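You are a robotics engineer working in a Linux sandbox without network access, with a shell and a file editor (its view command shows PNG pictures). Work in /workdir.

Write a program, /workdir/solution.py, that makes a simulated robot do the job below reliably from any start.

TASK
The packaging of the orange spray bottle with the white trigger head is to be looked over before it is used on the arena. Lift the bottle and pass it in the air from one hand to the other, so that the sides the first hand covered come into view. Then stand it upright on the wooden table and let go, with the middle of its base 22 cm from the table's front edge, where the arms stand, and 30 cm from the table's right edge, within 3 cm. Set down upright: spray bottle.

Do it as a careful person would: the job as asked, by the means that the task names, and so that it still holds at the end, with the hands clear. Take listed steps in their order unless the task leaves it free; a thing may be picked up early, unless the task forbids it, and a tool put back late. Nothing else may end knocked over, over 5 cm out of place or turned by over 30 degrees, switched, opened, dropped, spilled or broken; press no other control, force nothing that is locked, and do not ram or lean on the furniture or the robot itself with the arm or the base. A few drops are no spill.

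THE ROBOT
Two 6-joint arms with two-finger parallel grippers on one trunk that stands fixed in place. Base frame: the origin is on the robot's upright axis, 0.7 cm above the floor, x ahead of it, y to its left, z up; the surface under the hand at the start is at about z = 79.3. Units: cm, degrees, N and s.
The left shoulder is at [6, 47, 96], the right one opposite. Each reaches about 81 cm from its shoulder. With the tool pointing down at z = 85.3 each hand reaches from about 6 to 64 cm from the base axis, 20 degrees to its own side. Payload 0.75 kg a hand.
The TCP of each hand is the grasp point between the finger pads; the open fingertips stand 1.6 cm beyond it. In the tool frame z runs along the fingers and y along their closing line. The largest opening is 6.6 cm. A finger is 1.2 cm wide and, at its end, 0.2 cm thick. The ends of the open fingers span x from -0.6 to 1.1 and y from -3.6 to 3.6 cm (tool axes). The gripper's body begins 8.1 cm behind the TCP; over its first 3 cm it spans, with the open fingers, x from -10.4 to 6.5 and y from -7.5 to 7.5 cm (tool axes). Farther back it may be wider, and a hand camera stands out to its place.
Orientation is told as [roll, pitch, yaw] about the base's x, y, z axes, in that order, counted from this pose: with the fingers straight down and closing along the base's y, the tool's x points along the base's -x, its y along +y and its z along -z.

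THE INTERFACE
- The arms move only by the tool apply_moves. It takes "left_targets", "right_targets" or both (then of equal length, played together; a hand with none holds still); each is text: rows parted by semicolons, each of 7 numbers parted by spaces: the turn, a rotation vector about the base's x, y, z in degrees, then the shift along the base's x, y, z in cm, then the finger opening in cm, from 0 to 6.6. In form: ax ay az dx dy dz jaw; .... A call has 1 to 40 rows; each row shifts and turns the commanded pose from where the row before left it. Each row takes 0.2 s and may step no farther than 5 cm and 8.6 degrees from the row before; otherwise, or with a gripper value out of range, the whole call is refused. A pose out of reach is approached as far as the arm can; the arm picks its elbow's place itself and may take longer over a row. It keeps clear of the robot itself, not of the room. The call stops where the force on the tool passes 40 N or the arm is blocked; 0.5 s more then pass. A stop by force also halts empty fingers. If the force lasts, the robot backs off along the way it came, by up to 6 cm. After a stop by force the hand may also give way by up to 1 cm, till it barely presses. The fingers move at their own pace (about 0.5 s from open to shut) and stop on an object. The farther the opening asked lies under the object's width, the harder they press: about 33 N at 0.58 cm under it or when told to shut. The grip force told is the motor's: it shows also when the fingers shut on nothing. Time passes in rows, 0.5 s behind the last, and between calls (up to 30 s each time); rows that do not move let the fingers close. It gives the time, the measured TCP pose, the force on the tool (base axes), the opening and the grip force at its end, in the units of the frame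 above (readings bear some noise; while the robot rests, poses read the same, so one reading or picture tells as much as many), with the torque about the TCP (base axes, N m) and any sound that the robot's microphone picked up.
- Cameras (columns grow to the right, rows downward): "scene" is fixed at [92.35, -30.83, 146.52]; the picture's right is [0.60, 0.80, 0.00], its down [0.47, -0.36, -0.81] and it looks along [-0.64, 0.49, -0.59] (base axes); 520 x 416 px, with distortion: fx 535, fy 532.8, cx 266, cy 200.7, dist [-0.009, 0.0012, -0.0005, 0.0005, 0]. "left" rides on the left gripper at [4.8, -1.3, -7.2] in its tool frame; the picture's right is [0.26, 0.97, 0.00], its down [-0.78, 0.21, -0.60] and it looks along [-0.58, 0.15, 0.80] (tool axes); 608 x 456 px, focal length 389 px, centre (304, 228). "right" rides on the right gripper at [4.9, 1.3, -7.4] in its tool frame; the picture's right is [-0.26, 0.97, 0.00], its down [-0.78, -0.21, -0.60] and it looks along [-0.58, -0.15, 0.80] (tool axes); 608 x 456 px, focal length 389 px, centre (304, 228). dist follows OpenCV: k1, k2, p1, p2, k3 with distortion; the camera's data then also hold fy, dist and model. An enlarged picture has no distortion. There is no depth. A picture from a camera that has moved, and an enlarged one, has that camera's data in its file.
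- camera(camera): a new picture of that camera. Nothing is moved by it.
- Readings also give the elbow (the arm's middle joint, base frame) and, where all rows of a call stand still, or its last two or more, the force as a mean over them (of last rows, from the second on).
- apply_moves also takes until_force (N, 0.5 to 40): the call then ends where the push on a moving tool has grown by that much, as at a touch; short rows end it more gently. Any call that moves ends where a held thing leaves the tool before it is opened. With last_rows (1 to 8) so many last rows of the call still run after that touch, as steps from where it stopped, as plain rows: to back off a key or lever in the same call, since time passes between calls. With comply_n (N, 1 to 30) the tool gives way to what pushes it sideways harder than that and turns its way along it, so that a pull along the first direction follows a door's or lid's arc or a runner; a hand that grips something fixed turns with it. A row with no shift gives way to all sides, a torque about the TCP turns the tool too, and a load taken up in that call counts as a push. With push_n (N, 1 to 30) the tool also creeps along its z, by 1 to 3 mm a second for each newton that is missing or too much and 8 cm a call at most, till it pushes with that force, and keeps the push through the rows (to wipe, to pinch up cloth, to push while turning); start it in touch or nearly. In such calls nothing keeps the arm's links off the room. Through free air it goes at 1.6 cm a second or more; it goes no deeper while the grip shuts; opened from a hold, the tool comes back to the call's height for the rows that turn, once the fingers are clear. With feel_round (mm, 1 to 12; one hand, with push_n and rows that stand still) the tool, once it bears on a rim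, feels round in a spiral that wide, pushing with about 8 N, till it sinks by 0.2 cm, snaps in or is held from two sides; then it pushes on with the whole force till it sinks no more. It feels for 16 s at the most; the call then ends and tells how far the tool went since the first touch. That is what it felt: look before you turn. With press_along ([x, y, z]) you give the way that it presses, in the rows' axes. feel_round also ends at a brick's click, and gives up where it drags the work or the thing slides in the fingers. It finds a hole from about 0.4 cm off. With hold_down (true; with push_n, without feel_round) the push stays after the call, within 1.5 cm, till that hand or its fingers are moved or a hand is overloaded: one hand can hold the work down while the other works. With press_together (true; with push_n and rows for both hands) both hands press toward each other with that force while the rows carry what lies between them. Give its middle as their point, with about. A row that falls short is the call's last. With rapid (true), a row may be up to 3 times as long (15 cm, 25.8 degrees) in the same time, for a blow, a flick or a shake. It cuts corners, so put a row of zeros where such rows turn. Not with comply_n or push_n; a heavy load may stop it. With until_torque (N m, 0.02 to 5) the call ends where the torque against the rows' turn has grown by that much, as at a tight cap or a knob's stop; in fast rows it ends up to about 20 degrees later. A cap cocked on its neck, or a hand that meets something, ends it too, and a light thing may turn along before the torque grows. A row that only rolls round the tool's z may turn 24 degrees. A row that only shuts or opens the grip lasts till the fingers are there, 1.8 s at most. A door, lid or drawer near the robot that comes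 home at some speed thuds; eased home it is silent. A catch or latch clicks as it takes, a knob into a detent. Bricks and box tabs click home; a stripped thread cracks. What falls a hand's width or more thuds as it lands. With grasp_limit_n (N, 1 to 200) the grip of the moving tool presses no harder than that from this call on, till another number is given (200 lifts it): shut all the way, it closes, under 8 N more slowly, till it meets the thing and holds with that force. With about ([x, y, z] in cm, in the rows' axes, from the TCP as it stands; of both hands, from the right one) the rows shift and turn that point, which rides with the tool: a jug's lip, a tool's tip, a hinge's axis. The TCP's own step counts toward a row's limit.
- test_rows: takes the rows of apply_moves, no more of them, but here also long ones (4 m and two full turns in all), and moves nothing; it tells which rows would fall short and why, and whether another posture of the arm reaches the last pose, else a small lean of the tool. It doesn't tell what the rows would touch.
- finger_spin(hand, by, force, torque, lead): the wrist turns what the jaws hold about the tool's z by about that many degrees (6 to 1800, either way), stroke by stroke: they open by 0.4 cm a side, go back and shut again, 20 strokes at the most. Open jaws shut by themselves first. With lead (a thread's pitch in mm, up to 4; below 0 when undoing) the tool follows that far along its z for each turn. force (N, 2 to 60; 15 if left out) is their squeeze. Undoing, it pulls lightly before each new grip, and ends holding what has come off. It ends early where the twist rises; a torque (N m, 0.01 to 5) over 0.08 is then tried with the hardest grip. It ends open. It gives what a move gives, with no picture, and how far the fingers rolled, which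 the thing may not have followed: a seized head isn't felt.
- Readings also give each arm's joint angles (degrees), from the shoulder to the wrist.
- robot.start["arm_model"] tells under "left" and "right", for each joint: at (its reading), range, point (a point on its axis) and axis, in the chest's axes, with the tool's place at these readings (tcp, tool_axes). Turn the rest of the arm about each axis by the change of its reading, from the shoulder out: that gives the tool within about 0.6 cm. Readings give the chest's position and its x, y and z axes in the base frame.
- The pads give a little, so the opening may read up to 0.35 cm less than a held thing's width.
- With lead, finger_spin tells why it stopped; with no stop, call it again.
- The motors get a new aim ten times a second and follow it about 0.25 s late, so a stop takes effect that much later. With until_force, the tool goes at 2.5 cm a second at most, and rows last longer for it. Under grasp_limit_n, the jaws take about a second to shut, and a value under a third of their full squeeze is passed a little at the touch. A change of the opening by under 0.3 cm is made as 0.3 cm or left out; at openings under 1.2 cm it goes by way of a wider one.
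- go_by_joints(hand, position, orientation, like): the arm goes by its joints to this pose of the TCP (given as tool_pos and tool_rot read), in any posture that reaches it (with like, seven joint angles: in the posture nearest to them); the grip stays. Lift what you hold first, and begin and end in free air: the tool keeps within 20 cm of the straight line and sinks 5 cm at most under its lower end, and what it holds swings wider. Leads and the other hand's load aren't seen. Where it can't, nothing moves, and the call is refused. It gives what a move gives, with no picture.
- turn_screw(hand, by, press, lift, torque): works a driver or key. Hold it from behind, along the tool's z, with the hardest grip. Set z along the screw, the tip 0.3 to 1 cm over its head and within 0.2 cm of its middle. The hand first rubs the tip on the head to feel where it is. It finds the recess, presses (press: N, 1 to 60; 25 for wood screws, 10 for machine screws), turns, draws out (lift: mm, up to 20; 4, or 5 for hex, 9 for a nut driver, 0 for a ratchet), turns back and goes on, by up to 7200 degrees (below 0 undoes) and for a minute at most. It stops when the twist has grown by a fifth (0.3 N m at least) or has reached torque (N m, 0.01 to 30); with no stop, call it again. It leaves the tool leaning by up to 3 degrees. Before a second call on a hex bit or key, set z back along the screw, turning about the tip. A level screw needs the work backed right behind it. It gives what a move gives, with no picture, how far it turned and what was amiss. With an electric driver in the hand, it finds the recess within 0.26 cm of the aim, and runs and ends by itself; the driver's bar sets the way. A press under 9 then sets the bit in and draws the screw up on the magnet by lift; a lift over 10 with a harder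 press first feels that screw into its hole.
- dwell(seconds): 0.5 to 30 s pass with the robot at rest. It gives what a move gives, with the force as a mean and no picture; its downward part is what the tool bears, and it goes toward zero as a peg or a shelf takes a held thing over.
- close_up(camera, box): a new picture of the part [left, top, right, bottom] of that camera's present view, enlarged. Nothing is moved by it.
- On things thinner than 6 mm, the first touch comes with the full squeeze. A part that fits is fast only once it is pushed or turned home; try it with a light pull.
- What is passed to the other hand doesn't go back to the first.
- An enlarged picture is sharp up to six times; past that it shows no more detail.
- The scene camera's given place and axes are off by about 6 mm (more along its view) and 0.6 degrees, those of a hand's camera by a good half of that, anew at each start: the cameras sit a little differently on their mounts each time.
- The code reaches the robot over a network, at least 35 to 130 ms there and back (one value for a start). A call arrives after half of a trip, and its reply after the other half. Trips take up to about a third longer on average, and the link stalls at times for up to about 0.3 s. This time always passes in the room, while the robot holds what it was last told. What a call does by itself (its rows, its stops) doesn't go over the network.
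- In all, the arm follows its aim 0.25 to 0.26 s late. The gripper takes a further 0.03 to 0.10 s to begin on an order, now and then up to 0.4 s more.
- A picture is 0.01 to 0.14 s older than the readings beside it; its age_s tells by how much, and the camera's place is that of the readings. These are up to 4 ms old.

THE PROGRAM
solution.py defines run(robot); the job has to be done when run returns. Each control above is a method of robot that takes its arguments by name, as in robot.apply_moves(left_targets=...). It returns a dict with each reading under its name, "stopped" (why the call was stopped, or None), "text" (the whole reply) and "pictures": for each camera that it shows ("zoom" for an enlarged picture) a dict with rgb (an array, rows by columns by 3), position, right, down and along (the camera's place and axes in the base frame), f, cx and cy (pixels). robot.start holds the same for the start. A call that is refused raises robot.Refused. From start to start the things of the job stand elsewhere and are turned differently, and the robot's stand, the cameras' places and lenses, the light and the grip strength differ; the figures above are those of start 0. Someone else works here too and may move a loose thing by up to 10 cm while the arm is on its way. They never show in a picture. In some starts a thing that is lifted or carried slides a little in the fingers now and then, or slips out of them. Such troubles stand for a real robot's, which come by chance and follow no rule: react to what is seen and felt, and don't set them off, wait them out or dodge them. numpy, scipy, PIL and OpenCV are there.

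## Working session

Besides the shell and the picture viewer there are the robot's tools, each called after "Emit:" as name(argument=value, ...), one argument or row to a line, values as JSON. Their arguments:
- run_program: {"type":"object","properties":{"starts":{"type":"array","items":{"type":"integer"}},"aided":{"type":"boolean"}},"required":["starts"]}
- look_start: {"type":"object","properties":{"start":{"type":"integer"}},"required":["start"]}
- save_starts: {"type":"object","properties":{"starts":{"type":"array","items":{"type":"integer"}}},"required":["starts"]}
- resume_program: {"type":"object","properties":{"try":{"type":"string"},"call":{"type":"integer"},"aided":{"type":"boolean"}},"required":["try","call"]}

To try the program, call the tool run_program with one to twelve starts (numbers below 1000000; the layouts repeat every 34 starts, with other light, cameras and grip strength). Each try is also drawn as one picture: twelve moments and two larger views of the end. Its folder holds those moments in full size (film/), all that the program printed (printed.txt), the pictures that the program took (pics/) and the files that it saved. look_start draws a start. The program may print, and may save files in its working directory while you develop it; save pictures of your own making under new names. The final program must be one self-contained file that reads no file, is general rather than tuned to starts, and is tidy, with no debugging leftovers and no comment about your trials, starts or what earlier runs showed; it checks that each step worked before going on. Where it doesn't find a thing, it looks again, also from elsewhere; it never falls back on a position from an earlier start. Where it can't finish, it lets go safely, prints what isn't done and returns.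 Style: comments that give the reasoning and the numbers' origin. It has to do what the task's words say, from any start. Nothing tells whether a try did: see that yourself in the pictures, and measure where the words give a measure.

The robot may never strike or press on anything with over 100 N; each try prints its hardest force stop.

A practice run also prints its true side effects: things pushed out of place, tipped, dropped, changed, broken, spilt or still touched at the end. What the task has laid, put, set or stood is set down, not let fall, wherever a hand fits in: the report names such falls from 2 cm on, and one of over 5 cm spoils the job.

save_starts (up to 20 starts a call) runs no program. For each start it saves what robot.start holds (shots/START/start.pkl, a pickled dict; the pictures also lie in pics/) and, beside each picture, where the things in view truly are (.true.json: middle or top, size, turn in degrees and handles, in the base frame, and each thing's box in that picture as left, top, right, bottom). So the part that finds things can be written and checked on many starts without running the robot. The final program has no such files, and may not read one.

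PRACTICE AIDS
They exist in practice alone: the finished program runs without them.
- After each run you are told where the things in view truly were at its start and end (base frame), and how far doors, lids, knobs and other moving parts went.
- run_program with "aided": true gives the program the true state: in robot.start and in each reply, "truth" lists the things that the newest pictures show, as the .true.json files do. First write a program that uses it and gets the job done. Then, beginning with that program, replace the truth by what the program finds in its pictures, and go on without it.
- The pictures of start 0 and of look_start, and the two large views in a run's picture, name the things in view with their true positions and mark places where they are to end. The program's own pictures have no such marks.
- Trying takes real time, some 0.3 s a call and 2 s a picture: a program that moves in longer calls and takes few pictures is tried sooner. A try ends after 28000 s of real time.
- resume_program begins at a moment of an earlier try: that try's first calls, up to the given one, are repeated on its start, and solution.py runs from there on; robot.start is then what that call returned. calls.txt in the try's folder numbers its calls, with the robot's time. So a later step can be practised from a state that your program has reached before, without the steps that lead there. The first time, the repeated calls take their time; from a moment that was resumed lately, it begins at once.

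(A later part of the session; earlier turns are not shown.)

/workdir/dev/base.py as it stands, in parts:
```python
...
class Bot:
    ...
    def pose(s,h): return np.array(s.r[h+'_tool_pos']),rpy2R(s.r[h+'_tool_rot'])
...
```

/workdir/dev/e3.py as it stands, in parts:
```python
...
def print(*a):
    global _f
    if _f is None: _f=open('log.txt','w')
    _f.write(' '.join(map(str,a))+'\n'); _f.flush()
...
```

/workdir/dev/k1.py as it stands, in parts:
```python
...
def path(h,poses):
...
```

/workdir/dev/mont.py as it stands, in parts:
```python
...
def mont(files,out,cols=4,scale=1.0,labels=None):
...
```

View /workdir/dev/m1.png

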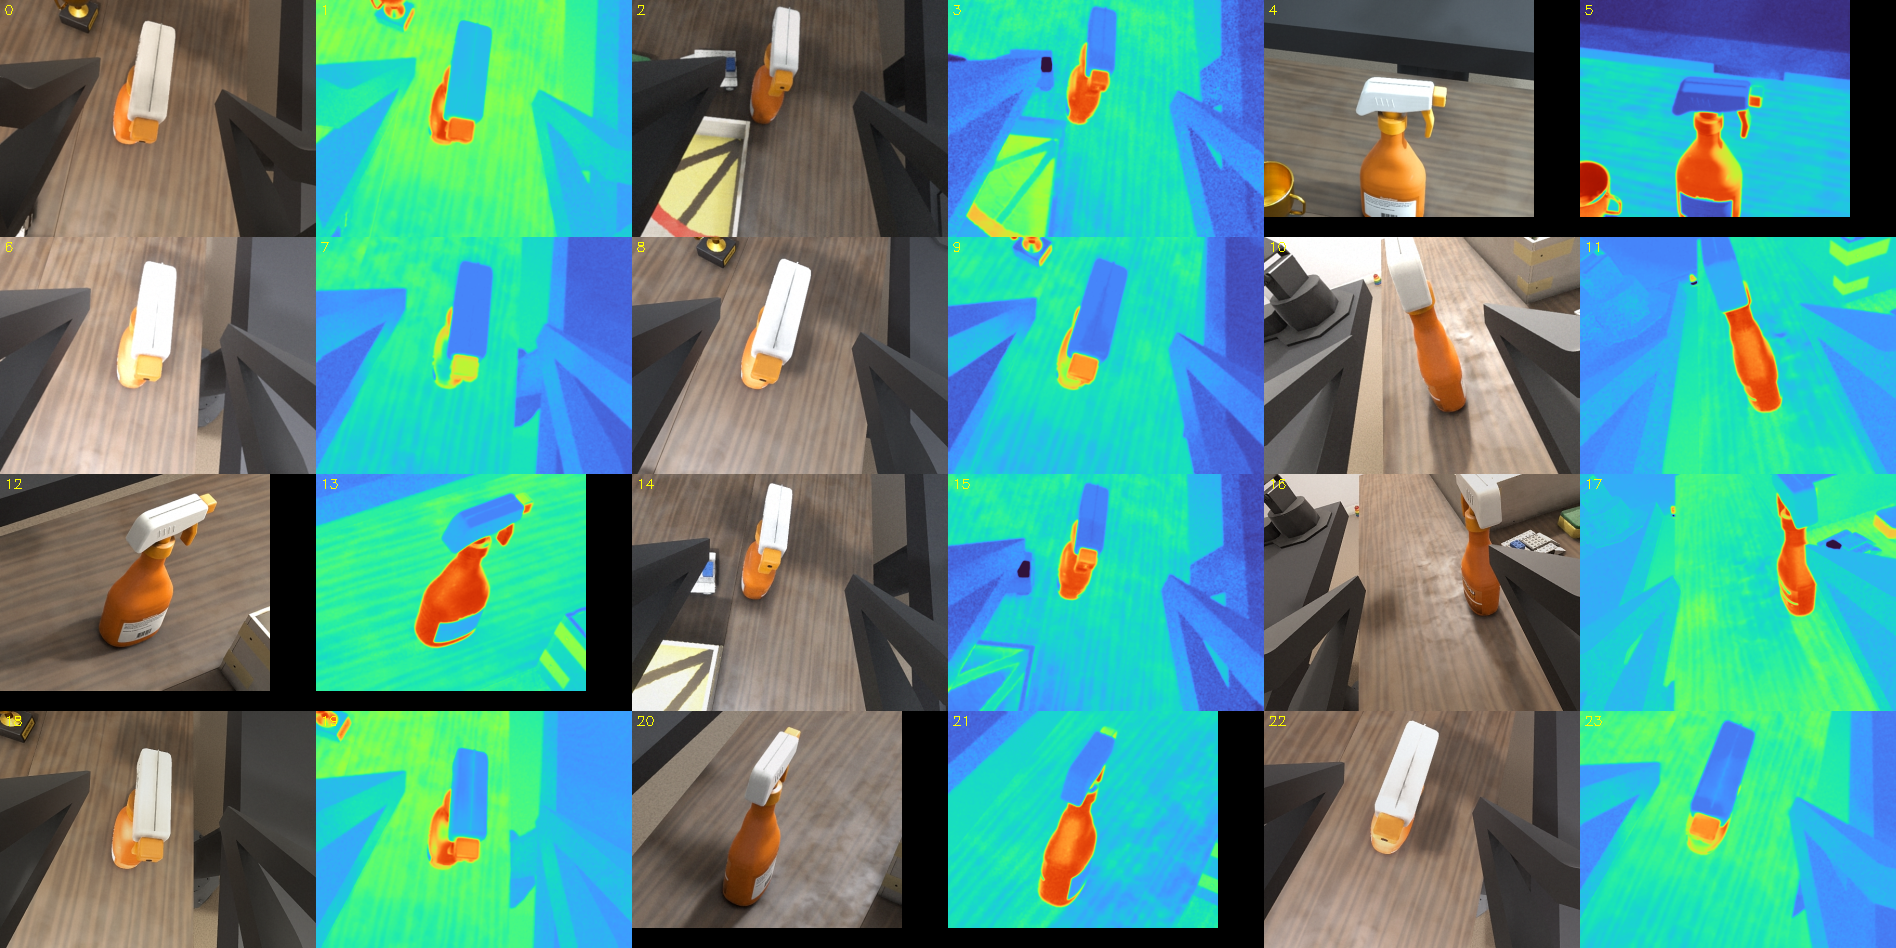

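```bash
cd /workdir; mkdir -p src; cat > src/a_geom.py <<'E'
import cv2
import numpy as np
from scipy.optimize import least_squares
from scipy.spatial.transform import Rotation

# ---------------------------------------------------------------- geometry

UP = np.array([0.0, 0.0, 1.0])
TOOL_DOWN = np.diag([-1.0, 1.0, -1.0])   # the tool's axes at roll = pitch = yaw = 0


def turn(vector):
    """Rotation matrix of a rotation vector in degrees."""
    return cv2.Rodrigues(np.radians(np.asarray(vector, float)))[0]


def turn_vector(matrix):
    return Rotation.from_matrix(matrix).as_rotvec(degrees=True)


def length(vector):
    return float(np.linalg.norm(vector))


def unit(vector):
    return np.asarray(vector, float) / max(length(vector), 1e-9)


def heading(vector):
    return float(np.degrees(np.arctan2(vector[1], vector[0])))


def wrap(angle):
    return (angle + 180.0) % 360.0 - 180.0


def turn_between(a, b):
    """Shortest rotation vector (degrees) that takes the unit vector a to b."""
    axis = np.cross(a, b)
    return unit(axis) * np.degrees(np.arctan2(length(axis), a @ b))


def pointing(azimuth, lean):
    """Tool axes for fingers that lean from straight down toward an azimuth, with the hand's
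    camera on the upper side. From there it looks down past the fingers at the table."""
    return turn([0, 0, azimuth]) @ turn([0, -lean, 0]) @ TOOL_DOWN @ turn([0, 0, 180])


class Pose:
    """A place p and the axes R (as columns)."""

    def __init__(self, p, R):
        self.p, self.R = np.array(p, float), np.array(R, float)

    def __matmul__(self, other):
        return Pose(self.p + self.R @ other.p, self.R @ other.R)

    def inverse(self):
        return Pose(-self.R.T @ self.p, self.R.T)

    def points(self, local):
        return np.asarray(local, float) @ self.R.T + self.p

    def shifted(self, by):
        return Pose(self.p + by, self.R)

    def turned(self, vector, about):
        R = turn(vector)
        return Pose(about + R @ (self.p - about), R @ self.R)

    def tilt(self):
        return length(turn_between(self.R[:, 2], UP))


E
cat > src/b_view.py <<'E'
# ---------------------------------------------------------------- pictures

class View:
    """One picture with its camera. For a hand's camera, tool and opening mask the fingers."""

    def __init__(self, picture, tool=None, opening=0.0):
        self.f = np.array([picture["f"], picture.get("fy", picture["f"])], float)
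        self.centre = np.array([picture["cx"], picture["cy"]], float)
        axes = np.column_stack([picture["right"], picture["down"], picture["along"]])
        self.pose = Pose(picture["position"], Rotation.from_matrix(axes).as_matrix())
        self.tool = tool
        rgb = np.ascontiguousarray(picture["rgb"])
        if picture.get("dist") is not None:
            lens = np.array([[self.f[0], 0, self.centre[0]], [0, self.f[1], self.centre[1]], [0, 0, 1]])
            rgb = cv2.undistort(rgb, lens, np.array(picture["dist"], float))
        self.rgb = rgb.astype(np.float32)
        self.shape = rgb.shape[:2]
        red, green, blue = cv2.split(cv2.GaussianBlur(self.rgb, (0, 0), 0.8))
        # Red against blue hardly changes in shade: about 0 on white, 0.3 on wood, 0.8 on orange.
        self.warmth = (red - blue) / (np.maximum(red, blue) + 15)
        self.whiteness = 0.35 * np.log(blue + 20) - self.warmth
        self.free = np.ones(self.shape, np.uint8)
        self.free[[0, 1, -2, -1], :] = self.free[:, [0, 1, -2, -1]] = 0
        if tool is not None:
            for side in (-1, 1):
                corners = [(x, side * (opening / 2 + y), z)
                           for z, xs, ys in FINGER_SECTIONS for x in xs for y in ys]
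                fill(self.free, self.hull(tool.points(corners))[0], 0)
        self.free = self.free > 0
        # The colour cast differs between cameras, so the wood in the picture sets the limits.
        wood = self.free & (self.warmth > 0.1) & (self.warmth < 0.5) & (red > 45)
        level = np.median(self.warmth[wood]) if wood.any() else 0.3
        light = np.median(blue[wood]) if wood.any() else 80.0
        hue = (green - blue) / np.maximum(red - blue, 1)        # 0 is red, 1 is yellow
        self.orange = (self.warmth > 0.4 + 0.45 * level) & (hue > 0.17) & (hue < 0.85) & (red > 45)
        self.white = (self.warmth < level - 0.1) & (blue > min(1.25 * light, 200))

    def project(self, points):
        local = (np.asarray(points, float) - self.pose.p) @ self.pose.R
        depth = local[..., 2:]
        return self.centre + self.f * local[..., :2] / np.maximum(depth, 0.3), depth[..., 0]

    def rays(self, pixels):
        flat = (np.asarray(pixels, float) - self.centre) / self.f
        return np.concatenate([flat, np.ones_like(flat[..., :1])], -1) @ self.pose.R.T

    def at_height(self, pixels, z):
        rays = self.rays(pixels)
        return self.pose.p + rays * (z - self.pose.p[2]) / np.minimum(rays[..., 2:], -1e-3)

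    def hull(self, points):
        """Outline of a convex body in the picture, and which of its points form it."""
        pixels = self.project(points)[0]
        order = cv2.convexHull(pixels.astype(np.float32), returnPoints=False)[:, 0]
        return pixels[order], order


def fill(image, polygon, value):
    cv2.fillConvexPoly(image, np.round(polygon * 8).astype(np.int32), value, shift=3)


def sample(image, pixels, smooth=True):
    pixels = np.asarray(pixels, np.float32)
    values = cv2.remap(image.astype(np.float32, copy=False), pixels[..., 0], pixels[..., 1],
                       cv2.INTER_LINEAR if smooth else cv2.INTER_NEAREST)
    return values.reshape(pixels.shape[:-1] + image.shape[2:])


E
cat > dev/fing.py <<'E'
import pickle,sys
sys.path.insert(0,'dev'); from mont import mont
exec(open('src/a_geom.py').read()); exec(open('src/b_view.py').read())
FINGER_SECTIONS=[(1.6,(-0.6,0.6),(0,0.2)),(-4.0,(-1.5,1.9),(0,2.2)),(-6.0,(-1.5,1.9),(0,3.0))]
ims=[]
for s in (0,3,8):
    L=pickle.load(open(f'runs/007_start{s}/log.pkl','rb'))
    for k in (2,-2):
        c,p,r,T=L[k]
        tool=Pose(r[c+'_tool_pos'],Rotation.from_euler('xyz',r[c+'_tool_rot'],degrees=True).as_matrix()@TOOL_DOWN)
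        v=View(p,tool,6.6); print((tool.inverse()@v.pose).p)
        im=(255*(p['rgb'][...,::-1]/255.)**0.6).astype('u1').copy()
        cs,_=cv2.findContours(v.free.astype('u1'),cv2.RETR_LIST,cv2.CHAIN_APPROX_NONE); cv2.drawContours(im,cs,-1,(0,255,0),1)
        ims.append(im)
mont(ims,'dev/m1.png',3,0.9)
E
python3 dev/fing.py
```

```text
[ 4.97036103  1.16512979 -7.46028711]
[ 4.81151791 -1.24314156 -7.17898283]
[ 4.95451537  1.19454274 -7.45234494]
[ 4.9631527  -1.23635246 -7.3839182 ]
[ 4.97033783  1.20804331 -7.41555616]
[ 4.92120467 -1.27129281 -7.42110902]
```

View /workdir/dev/m1.png

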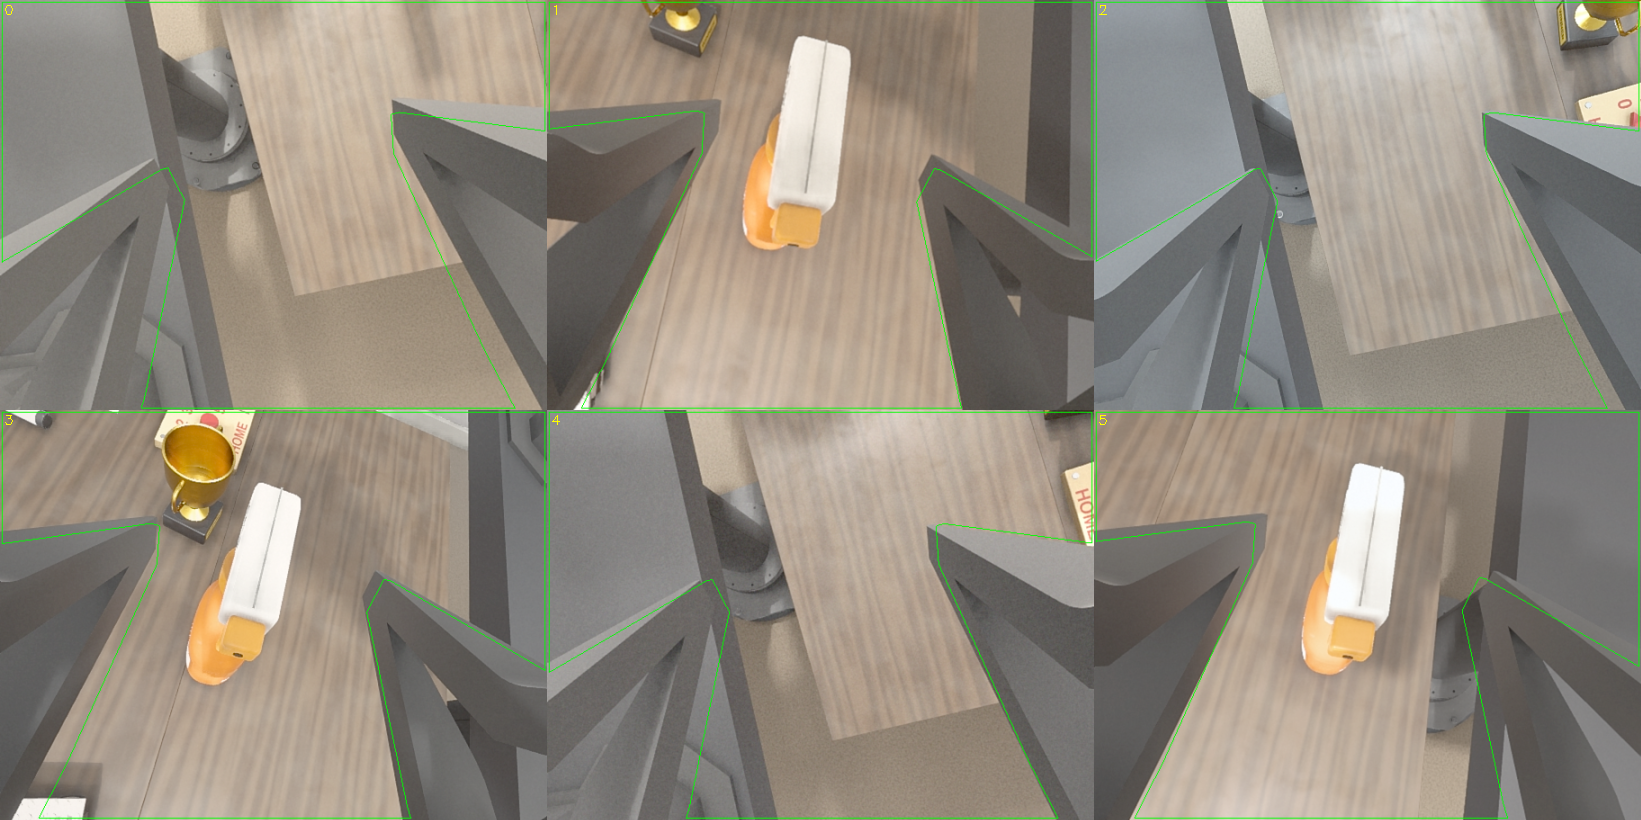

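```bash
cd /workdir; python3 - <<'E'
s=open('src/b_view.py').read()
s=s.replace('''class View:''','''# A finger as (z, x range, y range from its inner face) in the tool frame, with 0.4 cm to spare
# all round because the camera sits that much off its given place.
FINGER_SECTIONS = ((1.9, (-1.0, 1.0), (-0.4, 0.6)), (-6.0, (-1.8, 2.1), (-0.4, 3.4)))


class View:''')
open('src/b_view.py','w').write(s)
E
cat > src/c_bottle.py <<'E'
# ---------------------------------------------------------------- the bottle

# Its frame: the origin in the middle of the base, x toward the nozzle, z up.
# The sizes (cm) were measured in pictures of it. Each part is convex.

def rings(*sections):
    """Points of level rings, each given as (height, half width, half thickness, squareness)."""
    angle = np.linspace(0, 2 * np.pi, 24, endpoint=False)
    circle = np.column_stack([np.cos(angle), np.sin(angle)])
    return np.vstack([np.column_stack([np.sign(circle) * abs(circle) ** (2 / square) * (a, b),
                                       np.full(24, z)]) for z, a, b, square in sections])


def slab(half, bevel, *profile):
    """Points of a flat part with bevelled edges, from its profile in (x, z)."""
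    outer = np.array(profile, float)
    sides = np.array([unit(side) for side in np.roll(outer, -1, 0) - outer])
    inward = np.column_stack([sides[:, 1], -sides[:, 0]])
    inner = outer + bevel * np.array([unit(way) for way in inward + np.roll(inward, 1, 0)])
    return np.array([(x, sign * y, z) for sign in (-1, 1)
                     for y, ring in ((half - bevel, outer), (half, inner)) for x, z in ring])


ORANGE, WHITE = 1, 2
PARTS = (
    (ORANGE, rings((0, 3.5, 2.2, 2.6), (0.8, 4.0, 2.6, 2.6), (8.2, 4.0, 2.6, 2.6),      # body
                   (9.5, 3.7, 2.45, 2.5), (11, 2.85, 2.1, 2.3), (13, 1.7, 1.5, 2.1))),
    (ORANGE, rings((13, 1.7, 1.5, 2.1), (14.1, 1.3, 1.3, 2))),                          # shoulder
    (ORANGE, rings((14.1, 1.3, 1.3, 2), (16.3, 1.3, 1.3, 2))),                          # neck
    (ORANGE, rings((16.3, 1.55, 1.55, 2), (18.2, 1.55, 1.55, 2))),                      # collar
    (ORANGE, rings((18.2, 1.0, 1.0, 2), (19.3, 1.0, 1.0, 2))),                          # stem
    (ORANGE, slab(0.6, 0.1, (3.0, 19.9), (3.9, 20.1), (4.4, 17.5), (3.8, 17.6))),       # trigger
    (ORANGE, slab(0.6, 0.1, (3.8, 17.6), (4.4, 17.5), (4.2, 15.6), (3.7, 15.6))),
    (ORANGE, slab(0.8, 0.15, (4.3, 20.6), (4.3, 22.2), (5.8, 22.2), (5.8, 20.6))),      # nozzle
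    (WHITE, slab(1.3, 0.3, (-4.0, 18.6), (-3.5, 20.8), (-2.8, 21.8), (-2.2, 22.2),      # head
                 (4.0, 22.5), (4.25, 22.2), (4.25, 20.3), (1.0, 19.3), (-3.4, 18.2))),
)
MIDDLE = np.array([0.0, 0.0, 11.0])
BELLY = np.array([0.0, 0.0, 8.0])        # about the middle of all that is orange


def draw_bottle(view, bottle):
    """The picture's pixels labelled with the part that should show there (0: none)."""
    labels = np.zeros(view.shape, np.uint8)
    placed = [bottle.points(points) for _, points in PARTS]
    hulls = [view.hull(points) for points in placed]
    for k in np.argsort([-length(points.mean(0) - view.pose.p) for points in placed]):
        fill(labels, hulls[k][0], int(k) + 1)
    return labels, hulls


def colours_of(labels):
    return np.array([0] + [colour for colour, _ in PARTS], np.uint8)[labels]


def outline(view, bottle, spacing):
    """Points on the bottle where the colour should change: places, outward normals, colours."""
    labels, hulls = draw_bottle(view, bottle)
    places, normals, parts = [], [], []
    for k, (pixels, order) in enumerate(hulls):
        pixels, corners = np.vstack([pixels, pixels[:1]]), PARTS[k][1][np.r_[order, order[0]]]
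        sides = np.diff(pixels, axis=0)
        sizes = np.maximum(np.linalg.norm(sides, axis=1), 1e-6)
        ends = np.r_[0, np.cumsum(sizes)]
        steps = np.arange(spacing / 2, ends[-1], spacing)
        side = np.searchsorted(ends, steps) - 1
        share = ((steps - ends[side]) / sizes[side])[:, None]
        places.append(corners[side] * (1 - share) + corners[side + 1] * share)
        normals.append(np.column_stack([sides[side, 1], -sides[side, 0]]) / sizes[side, None])
        parts.append(np.full(len(steps), k + 1))
    places, normals, parts = np.vstack(places), np.vstack(normals), np.concatenate(parts)
    pixels, depth = view.project(bottle.points(places))
    keep = (depth > 1) & (pixels > 4).all(1) & (pixels < np.array(view.shape[::-1]) - 5).all(1)
    places, normals, parts, pixels = places[keep], normals[keep], parts[keep], pixels[keep]

    def at(image, offset):
        columns, rows = np.round(pixels + offset * normals).astype(int).T
        return image[rows, columns]

    colours = colours_of(parts)
    keep = (at(labels, -1.5) == parts) & (colours_of(at(labels, 2.0)) != colours) & at(view.free, 0)
    return places[keep], normals[keep], colours[keep]


def find_edges(view, pixels, normals, colours, reach):
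    """For each outline point, how far along its normal the colour really ends, if it does."""
    steps = np.arange(-reach - 3, reach + 4)
    lines = pixels[:, None] + steps[None, :, None] * normals[:, None]
    orange = (colours == ORANGE)[:, None]
    value = np.where(orange, sample(view.warmth, lines), sample(view.whiteness, lines))
    inside = np.where(orange, sample(view.orange, lines), sample(view.white, lines)) > 0.5
    free = sample(view.free, lines) > 0.99
    drop = value[:, 1:-5] + value[:, 2:-4] - value[:, 4:-2] - value[:, 5:-1]
    usable = (inside[:, :-6] | inside[:, 1:-5]) & free[:, :-6] & free[:, 6:] & (drop > 0.16)
    # Any clear edge is as good as another, so among those the nearest wins.
    peak = (drop >= np.roll(drop, 1, 1)) & (drop >= np.roll(drop, -1, 1))
    peak[:, [0, -1]] = False
    merit = np.minimum(drop, 0.5) * (usable & peak) * (1 - 0.5 * abs(steps[3:-3]) / reach)
    best, row = np.clip(merit.argmax(1), 1, 2 * reach - 1), np.arange(len(pixels))
    before, top, after = (drop[row, best + k] for k in (-1, 0, 1))
    fine = np.clip(0.5 * (after - before) / np.maximum(2 * top - before - after, 1e-3), -0.5, 0.5)
    return best - reach + fine, merit.max(1) > 0


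def centre_on_colours(view, bottle, reach):
    """Shifts the bottle across the view, by up to reach cm, to where the colours suit it best."""
    depth = max(view.project(bottle.points(MIDDLE))[1], 8.0)
    pad = int(min(reach * view.f[0] / depth, 200) / 3) + 1
    colours = colours_of(draw_bottle(view, bottle)[0])
    score = 0
    for colour, seen in ((ORANGE, view.orange), (WHITE, view.white)):
        inner = (colours == colour)[::3, ::3].astype(np.float32)
        rim = cv2.dilate(inner, np.ones((7, 7))) - inner
        seen = np.pad((view.free * (seen - 0.3))[::3, ::3].astype(np.float32), pad)
        score = score + cv2.matchTemplate(seen, inner - 0.7 * rim, cv2.TM_CCORR)
    across = np.linspace(-1, 1, 2 * pad + 1) ** 2
    score = np.maximum(score, 1e-3) * (1 - 0.1 * (across + across[:, None]))
    shift = 3.0 * (np.array(np.unravel_index(score.argmax(), score.shape))[::-1] - pad)
    return bottle.shifted(view.pose.R[:, :2] @ (shift / view.f * depth))


class Sighting:
    """The bottle fitted to one picture, from a guess that is off by about the given errors
    (cm along x, y, z and degrees about them). The guess settles what the picture can't tell."""

    def __init__(self, view, guess, place_error, turn_error, begin=None):
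        self.view, self.pose = view, begin or guess
        self.edges = self.match = self.cover = 0.0
        errors = np.r_[np.broadcast_to(place_error, 3), np.broadcast_to(turn_error, 3)]
        scale = view.f[0] / max(length(self.pose.points(MIDDLE) - view.pose.p), 12.0)  # px per cm
        for reach in (1.2, 1.2, 0.9, 0.7, 0.5, 0.4, 0.3, 0.3):                         # cm
            places, normals, colours = outline(view, self.pose, max(2.0, 0.25 * scale))
            if len(places) < 20:
                return
            pixels = view.project(self.pose.points(places))[0]
            offset, found = find_edges(view, pixels, normals, colours, max(3, int(reach * scale)))
            targets = pixels + offset[:, None] * normals
            for _ in range(3):
                miss = self.improve(places, normals, targets, found, guess, errors,
                                    max(0.7, 0.3 * reach * scale))
        good = found & (abs(miss) < max(1.5, 0.2 * scale))
        self.edges, self.match = int(good.sum()), float(good.mean())
        colours = colours_of(draw_bottle(view, self.pose)[0]) * view.free
        agree = (colours == ORANGE) & view.orange | (colours == WHITE) & view.white
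        self.cover = float(agree.sum() / max((colours > 0).sum(), 1))

    def improve(self, places, normals, targets, found, guess, errors, noise):
        """One Gauss-Newton step, in which edges far from the outline count for little."""
        view, pivot, points = self.view, self.pose.points(MIDDLE), self.pose.points(places)
        pixels, depth = view.project(points)
        miss = ((targets - pixels) * normals).sum(1)
        slope = np.column_stack([normals * view.f, -((pixels - view.centre) * normals).sum(1)])
        slope = slope / np.maximum(depth, 0.3)[:, None] @ view.pose.R.T
        J = np.column_stack([slope, np.radians(np.cross(points - pivot, slope))])
        # Neighbouring points share their errors, so about five of them count as one.
        weight = found / (1 + (miss / noise) ** 2) ** 2 / (5 * noise ** 2)
        off = np.r_[pivot - guess.points(MIDDLE), turn_vector(self.pose.R @ guess.R.T)]
        step = np.linalg.solve(J.T * weight @ J + np.diag(errors ** -2.0),
                               J.T @ (weight * miss) - off / errors ** 2)
        self.pose = self.pose.turned(step[3:], pivot).shifted(step[:3])
        return miss - J @ step


E
cat > dev/common.py <<'E'
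import pickle,sys,glob,json,time
sys.path.insert(0,'dev'); from mont import mont
for f in sorted(glob.glob('src/*.py')): exec(compile(open(f).read(),f,'exec'))
np.set_printoptions(suppress=True,precision=2,linewidth=200)
def toolof(c,r): return Pose(r[c+'_tool_pos'],Rotation.from_euler('xyz',r[c+'_tool_rot'],degrees=True).as_matrix()@TOOL_DOWN)
def viewof(l):
    c,p,r,T=l
    return View(p,toolof(c,r),r[c+'_gripper_width']) if c in('left','right') else View(p)
def truebottle(T):
    b=[t for t in T if t['name']=='small spray bottle'][0]
    R=turn([0,0,b['yaw']+180]); return Pose(np.r_[b['centre'][:2],b['foot_top_z'][0]]-0.9*R[:,0],R)
def overlay(v,pose,col=(0,255,0),im=None):
    im=v.rgb[...,::-1].astype('u1').copy() if im is None else im
    P,N,C=outline(v,pose,3)
    for u in v.project(pose.points(P))[0]: cv2.circle(im,tuple(np.round(u*8).astype(int)),6,col,-1,shift=3)
    return im
E
cat > dev/t1.py <<'E'
exec(open('dev/common.py').read())
ims=[];S=[]
for d in ['runs/006_start2']+sorted(glob.glob('runs/007_*')):
    L=pickle.load(open(d+'/log.pkl','rb'))
    for k,l in enumerate(L):
        v=viewof(l); g=truebottle(l[3])
        u,z=v.project(g.points(MIDDLE))
        if not(z>5 and 0<u[0]<v.shape[1] and 0<u[1]<v.shape[0]): continue
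        t=time.time()
        s=Sighting(v,g,2,5,centre_on_colours(v,g,4))
        S.append((d,k,l[0],s))
        if d[-2:] in('t4','t1'):
            print(d[-8:],k,l[0],s.edges,'%.2f %.2f'%(s.match,s.cover),s.pose.points([0,0,20])-g.points([0,0,20]),turn_vector(s.pose.R@g.R.T),'%.2fs'%(time.time()-t))
            ims.append(overlay(v,s.pose))
print(len(S),np.percentile([s[3].match for s in S],[0,5,10,25,50,75]))
mont(ims[:16],'dev/m1.png',4,0.8)
pickle.dump([(d,k,c,s.pose.p,s.pose.R,s.match) for d,k,c,s in S],open('dev/fits.pkl','wb'))
E
python3 dev/t1.py
```

```text
7_start1 0 scene 107 0.69 0.73 [1.72 1.04 1.27] [-0.26 -0.27  1.78] 0.02s
7_start1 7 zoom 150 0.61 0.73 [1.87 1.16 1.39] [ 1.16 -0.41  1.85] 0.02s
7_start1 9 right 140 0.71 0.89 [-0.45 -0.16 -0.09] [ 0.14  1.78 -1.67] 0.02s
7_start1 10 right 128 0.85 0.94 [-0.24 -0.2  -0.21] [ 0.22  1.64 -2.59] 0.02s
7_start1 11 left 129 0.70 0.90 [-0.17 -1.31  0.02] [ 2.06  0.7  -0.38] 0.02s
7_start1 12 left 167 0.78 0.91 [-0.36 -0.26  0.77] [ 0.19 -0.1  -1.03] 0.02s
7_start1 13 left 139 0.62 0.89 [ 0.01 -0.    0.83] [-0.68  0.64 -0.35] 0.02s
7_start1 14 scene 57 0.37 0.50 [1.46 0.21 0.7 ] [ 0.46 -0.38  2.5 ] 0.02s
7_start4 0 scene 198 0.88 0.83 [-0.24  0.17  0.3 ] [-0.25 -0.19  0.64] 0.02s
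7_start4 7 zoom 202 0.78 0.81 [-0.2   0.16  0.27] [-0.18 -0.04  0.51] 0.02s
7_start4 8 right 131 0.70 0.86 [-0.74  1.9   1.59] [ 1.28 -1.12  2.5 ] 0.02s
7_start4 9 right 175 0.81 0.93 [0.19 1.11 1.29] [ 1.36 -0.1   1.7 ] 0.03s
7_start4 10 right 147 0.77 0.92 [0.52 0.97 1.  ] [ 1.15 -0.06  1.93] 0.02s
7_start4 11 left 117 0.68 0.69 [ 0.18 -1.29  0.16] [ 2.08  0.17 -0.07] 0.02s
7_start4 12 left 137 0.64 0.56 [ 0.06 -0.87  0.47] [ 1.36  0.19 -0.71] 0.02s
7_start4 13 left 147 0.77 0.78 [ 0.12 -0.35  0.74] [-5.28  1.51  0.44] 0.03s
7_start4 14 scene 195 0.86 0.83 [-0.19  0.1   0.35] [-0.21 -0.11  0.55] 0.02s
120 [0.16 0.53 0.6  0.68 0.74 0.82]
```

View /workdir/dev/m1.png

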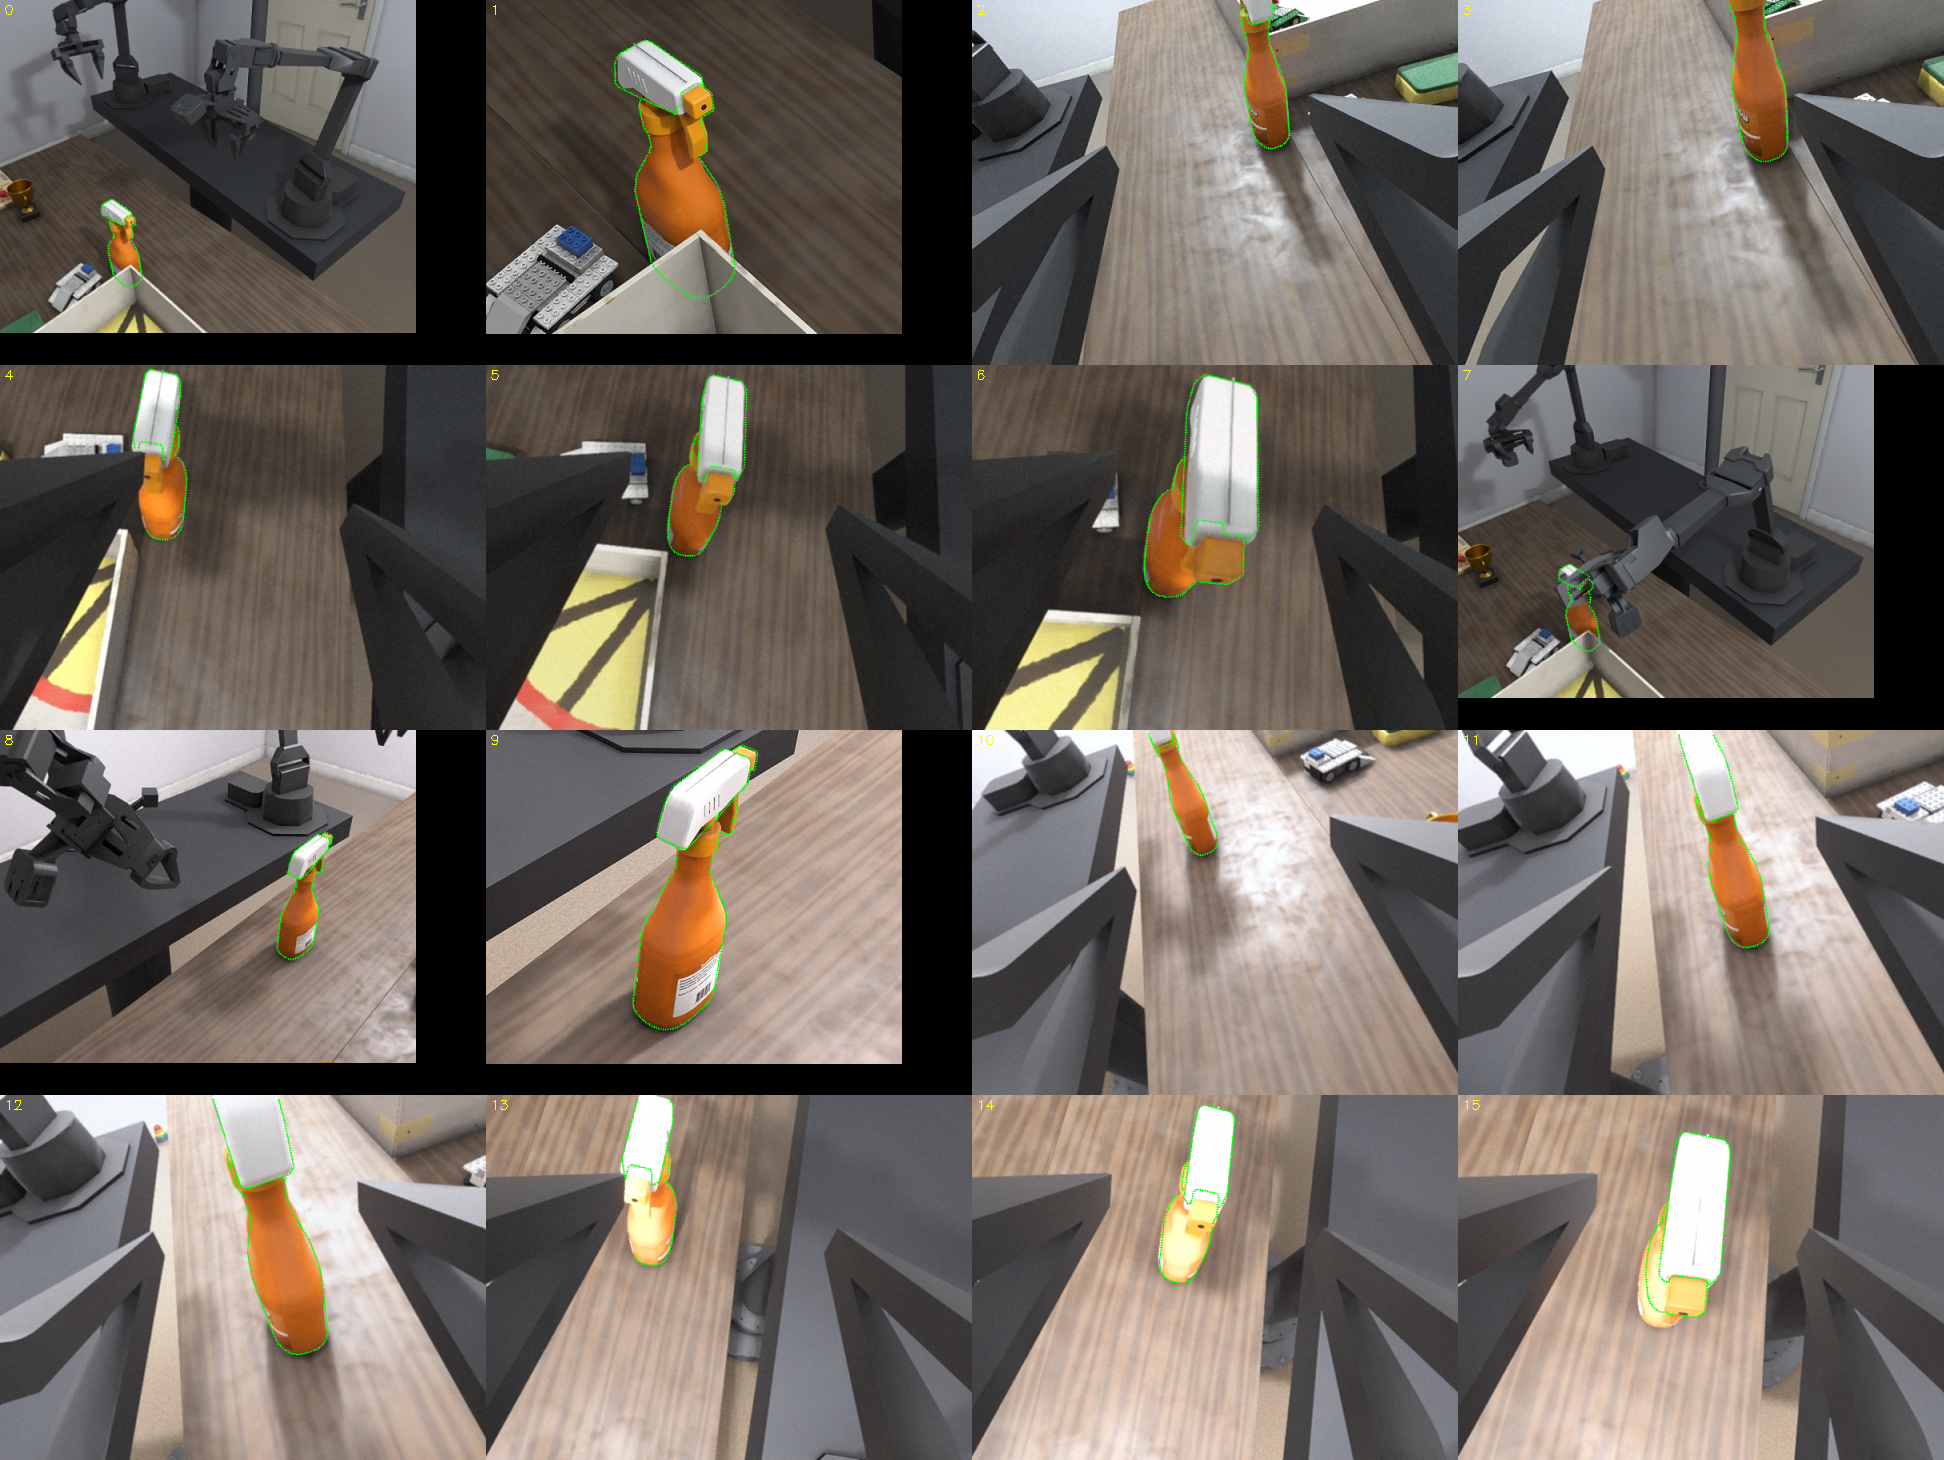

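```bash
cd /workdir; python3 - <<'E'
s=open('src/c_bottle.py').read()
s=s.replace('''    placed = [bottle.points(points) for _, points in PARTS]
    hulls = [view.hull(points) for points in placed]
    for k in np.argsort([-length(points.mean(0) - view.pose.p) for points in placed]):
''','''    hulls = [view.hull(bottle.points(points)) for _, points in PARTS]
    eye = (bottle.inverse() @ view.pose).p
    distances = [length(eye - np.clip(eye, points.min(0), points.max(0))) for _, points in PARTS]
    for k in np.argsort(distances)[::-1]:
''')
open('src/c_bottle.py','w').write(s)
s=open('src/b_view.py').read()
s=s.replace('''        self.whiteness =''','''        hue = (green - blue) / np.maximum(red - blue, 1)        # 0 is red, 1 is yellow
        # In glare the red is clipped and orange shows as pale yellow; it still counts as orange.
        glare = ramp(red, 240, 252) * ramp(hue, 0.5, 0.65) * ramp(red - blue, 35, 60)
        self.warmth = np.maximum(self.warmth, np.where(glare > 0, 0.65 * glare, -1))
        hue[glare > 0.5] = 0.6
        self.whiteness =''')
s=s.replace('''        hue = (green - blue) / np.maximum(red - blue, 1)        # 0 is red, 1 is yellow
        self.orange''','''        self.orange''')
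s=s.replace('''def fill(''','''def ramp(value, low, high):
    return np.clip((value - low) / (high - low), 0, 1)


def fill(''')
open('src/b_view.py','w').write(s)
E
cat > dev/fitmodel.py <<'E'
exec(open('dev/common.py').read())
import inspect,re
src=open('src/c_bottle.py').read()
o=src[src.index('def outline'):src.index('def find_edges')]
o=o.replace('def outline','def outline2').replace('places, normals, parts = [], [], []','places, normals, parts, ids = [], [], [], []').replace('        parts.append(','        oo=np.r_[order,order[0]]+OFF[k]; ids.append(np.column_stack([oo[side],oo[side+1],share]))\n        parts.append(')
o=o.replace('    def at(','    ids=np.vstack(ids)[keep]\n    def at(').replace('colours[keep]\n','colours[keep], ids[keep]\n')
exec(o)
P0=dict(a0=3.5,b0=2.2,sq=2.6,a1=4.0,b1=2.6,a2=4.0,b2=2.6,a3=3.7,b3=2.45,a4=2.85,b4=2.1,sq4=2.3,a5=1.7,b5=1.5,rn=1.3,rc=1.55,zc0=16.3,zc1=18.2,rs=1.0,th=0.6,tx0=3.0,tx1=3.9,tx2=4.4,tx3=3.8,tx4=4.2,tx5=3.7,tz=15.6,nh=.8,nz0=20.6,nz1=22.2,nx=5.8,hh=1.3,hb=.3,h0=-4.0,h1=-3.5,h2=-2.8,h3=22.2,h4=22.5,h5=4.25,h6=20.3,h7=19.3,h8=18.2)
def parts(v):
    globals().update(dict(zip(P0,v)))
    return ((1,rings((0,a0,b0,sq),(.8,a1,b1,sq),(8.2,a2,b2,sq),(9.5,a3,b3,sq),(11,a4,b4,sq4),(13,a5,b5,2.1))),(1,rings((13,a5,b5,2.1),(14.1,rn,rn,2))),(1,rings((14.1,rn,rn,2),(zc0,rn,rn,2))),(1,rings((zc0,rc,rc,2),(zc1,rc,rc,2))),(1,rings((zc1,rs,rs,2),(19.3,rs,rs,2))),
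    (1,slab(th,.1,(tx0,19.9),(tx1,20.1),(tx2,17.5),(tx3,17.6))),(1,slab(th,.1,(tx3,17.6),(tx2,17.5),(tx4,tz),(tx5,tz))),(1,slab(nh,.15,(h5,nz0),(h5,nz1),(nx,nz1),(nx,nz0))),
    (2,slab(hh,hb,(h0,18.6),(h1,20.8),(h2,21.8),(-2.2,h3),(4.0,h4),(h5,22.2),(h5,h6),(1,h7),(-3.4,h8))))
x0=np.array(list(P0.values())); x=x0.copy()
sig=np.array([0.01 if k in('h4',) else 0.3 for k in P0])
F=[f for f in pickle.load(open('dev/fits.pkl','rb')) if f[5]>0.55 and f[2]!='scene']
V=[];cache={}
for d,k,c,p,R,m in F:
    if d not in cache: cache={d:pickle.load(open(d+'/log.pkl','rb'))}
    V.append([viewof(cache[d][k]),Pose(p,R),truebottle(cache[d][k][3])])
for s in (21,2,17):
    r,b=pickle.load(open(f'runs/004_start{s}/zoom.pkl','rb')); v=View(r['pictures']['zoom']); g=truebottle([b]); V.append([v,centre_on_colours(v,g,4),g])
for it in range(6):
    PARTS=parts(x); OFF=np.r_[0,np.cumsum([len(p) for _,p in PARTS])]
    A=np.vstack([p for _,p in PARTS]); D=np.stack([(np.vstack([p for _,p in parts(x+np.eye(len(x))[i]*1e-3)])-A)/1e-3 for i in range(len(x))],-1)
    H=np.diag(sig**-2.); g_=-(x-x0)/sig**2; M=[]
    for e in V:
        v=e[0]; s=Sighting(v,e[2],2,5,e[1]); e[1]=s.pose; M.append(s.match)
        sc=v.f[0]/length(s.pose.points(MIDDLE)-v.pose.p)
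        pl,n,c,ids=outline2(v,s.pose,3); X=s.pose.points(pl); px,dep=v.project(X)
        off,fd=find_edges(v,px,n,c,max(4,int(.4*sc)))
        sl=np.column_stack([n*v.f,-((px-v.centre)*n).sum(1)])/dep[:,None]@v.pose.R.T
        Jp=np.column_stack([sl,np.radians(np.cross(X-X.mean(0),sl))])
        dd=D[ids[:,0].astype(int)]*(1-ids[:,2,None,None])+D[ids[:,1].astype(int)]*ids[:,2,None,None]
        Jm=np.einsum('ni,nik->nk',sl@s.pose.R,dd); w=fd/(1+(off/2)**2)**2/5
        Hpp=Jp.T*w@Jp+np.diag([.25]*3+[.04]*3); Hpm=Jp.T*w@Jm
        H+=Jm.T*w@Jm-Hpm.T@np.linalg.solve(Hpp,Hpm); g_+=Jm.T@(w*off)-Hpm.T@np.linalg.solve(Hpp,Jp.T@(w*off))
    x=x+np.linalg.solve(H,g_); print(np.mean(M))
print({k:round(float(a),2) for k,a in zip(P0,x)})
E
python3 dev/fitmodel.py
```

```text
0.7533972283487883
0.829749302684725
0.843202904586795
0.847716585047771
0.8460637645621564
0.8517576423838249
{'a0': 3.14, 'b0': 2.0, 'sq': 2.72, 'a1': 4.05, 'b1': 2.47, 'a2': 4.01, 'b2': 2.53, 'a3': 3.53, 'b3': 2.14, 'a4': 2.85, 'b4': 2.1, 'sq4': 2.3, 'a5': 1.77, 'b5': 1.64, 'rn': 1.31, 'rc': 1.63, 'zc0': 16.41, 'zc1': 18.14, 'rs': 1.0, 'th': 0.69, 'tx0': 3.07, 'tx1': 3.84, 'tx2': 4.53, 'tx3': 3.81, 'tx4': 4.22, 'tx5': 3.73, 'tz': 15.72, 'nh': 0.79, 'nz0': 20.62, 'nz1': 22.09, 'nx': 5.61, 'hh': 1.18, 'hb': 0.21, 'h0': -3.86, 'h1': -3.32, 'h2': -2.76, 'h3': 22.15, 'h4': 22.5, 'h5': 4.26, 'h6': 20.35, 'h7': 19.38, 'h8': 18.26}
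```

```bash
cd /workdir; python3 - <<'E'
s=open('src/c_bottle.py').read()
a=s.index('PARTS = ('); b=s.index('MIDDLE = ')
s=s[:a]+'''PARTS = (
    (ORANGE, rings((0, 3.2, 2.0, 2.7), (0.8, 4.03, 2.5, 2.7), (8.2, 4.0, 2.52, 2.7),    # body
                   (9.5, 3.55, 2.25, 2.6), (13, 1.77, 1.6, 2.1))),
    (ORANGE, rings((13, 1.77, 1.6, 2.1), (14.1, 1.3, 1.3, 2))),                         # shoulder
    (ORANGE, rings((14.1, 1.3, 1.3, 2), (16.4, 1.3, 1.3, 2))),                          # neck
    (ORANGE, rings((16.4, 1.62, 1.62, 2), (18.15, 1.62, 1.62, 2))),                     # collar
    (ORANGE, rings((18.15, 1.0, 1.0, 2), (19.3, 1.0, 1.0, 2))),                         # stem
    (ORANGE, slab(0.7, 0.1, (3.1, 19.9), (3.85, 20.1), (4.5, 17.5), (3.8, 17.6))),      # trigger
    (ORANGE, slab(0.7, 0.1, (3.8, 17.6), (4.5, 17.5), (4.2, 15.7), (3.7, 15.7))),
    (ORANGE, slab(0.8, 0.15, (4.25, 20.6), (4.25, 22.1), (5.6, 22.1), (5.6, 20.6))),    # nozzle
    (WHITE, slab(1.18, 0.2, (-3.85, 18.6), (-3.3, 20.8), (-2.75, 21.8), (-2.2, 22.15),  # head
                 (4.0, 22.5), (4.25, 22.2), (4.25, 20.35), (1.0, 19.4), (-3.4, 18.25))),
)
'''+s[b:]
open('src/c_bottle.py','w').write(s)
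E
cat > dev/t2.py <<'E'
exec(open('dev/common.py').read())
ims=[]
for s in (1,8,10):
    L=pickle.load(open(f'runs/007_start{s}/log.pkl','rb'))
    for k in (2,3,4):
        v=viewof(L[k])
        x,y=np.meshgrid(np.arange(15,70,.125),np.arange(0,-65,-.125))
        px=v.project(np.dstack([x,y,x*0+80]))[0]
        top=sample(v.rgb,px); fr=sample(v.free,px)>.99
        g=np.log(top.sum(2)+30); hp=cv2.GaussianBlur(g,(0,0),1.3)-cv2.GaussianBlur(g,(0,0),6)
        if k==3: ims.append(np.clip(top[...,::-1]*1.5,0,255).astype('u1'))
        ims.append(cv2.cvtColor(np.clip(128+hp*fr*1500,0,255).astype('u1'),cv2.COLOR_GRAY2BGR))
mont(ims,'dev/m1.png',4,0.9)
E
python3 dev/t2.py
```

```text
(no output)
```

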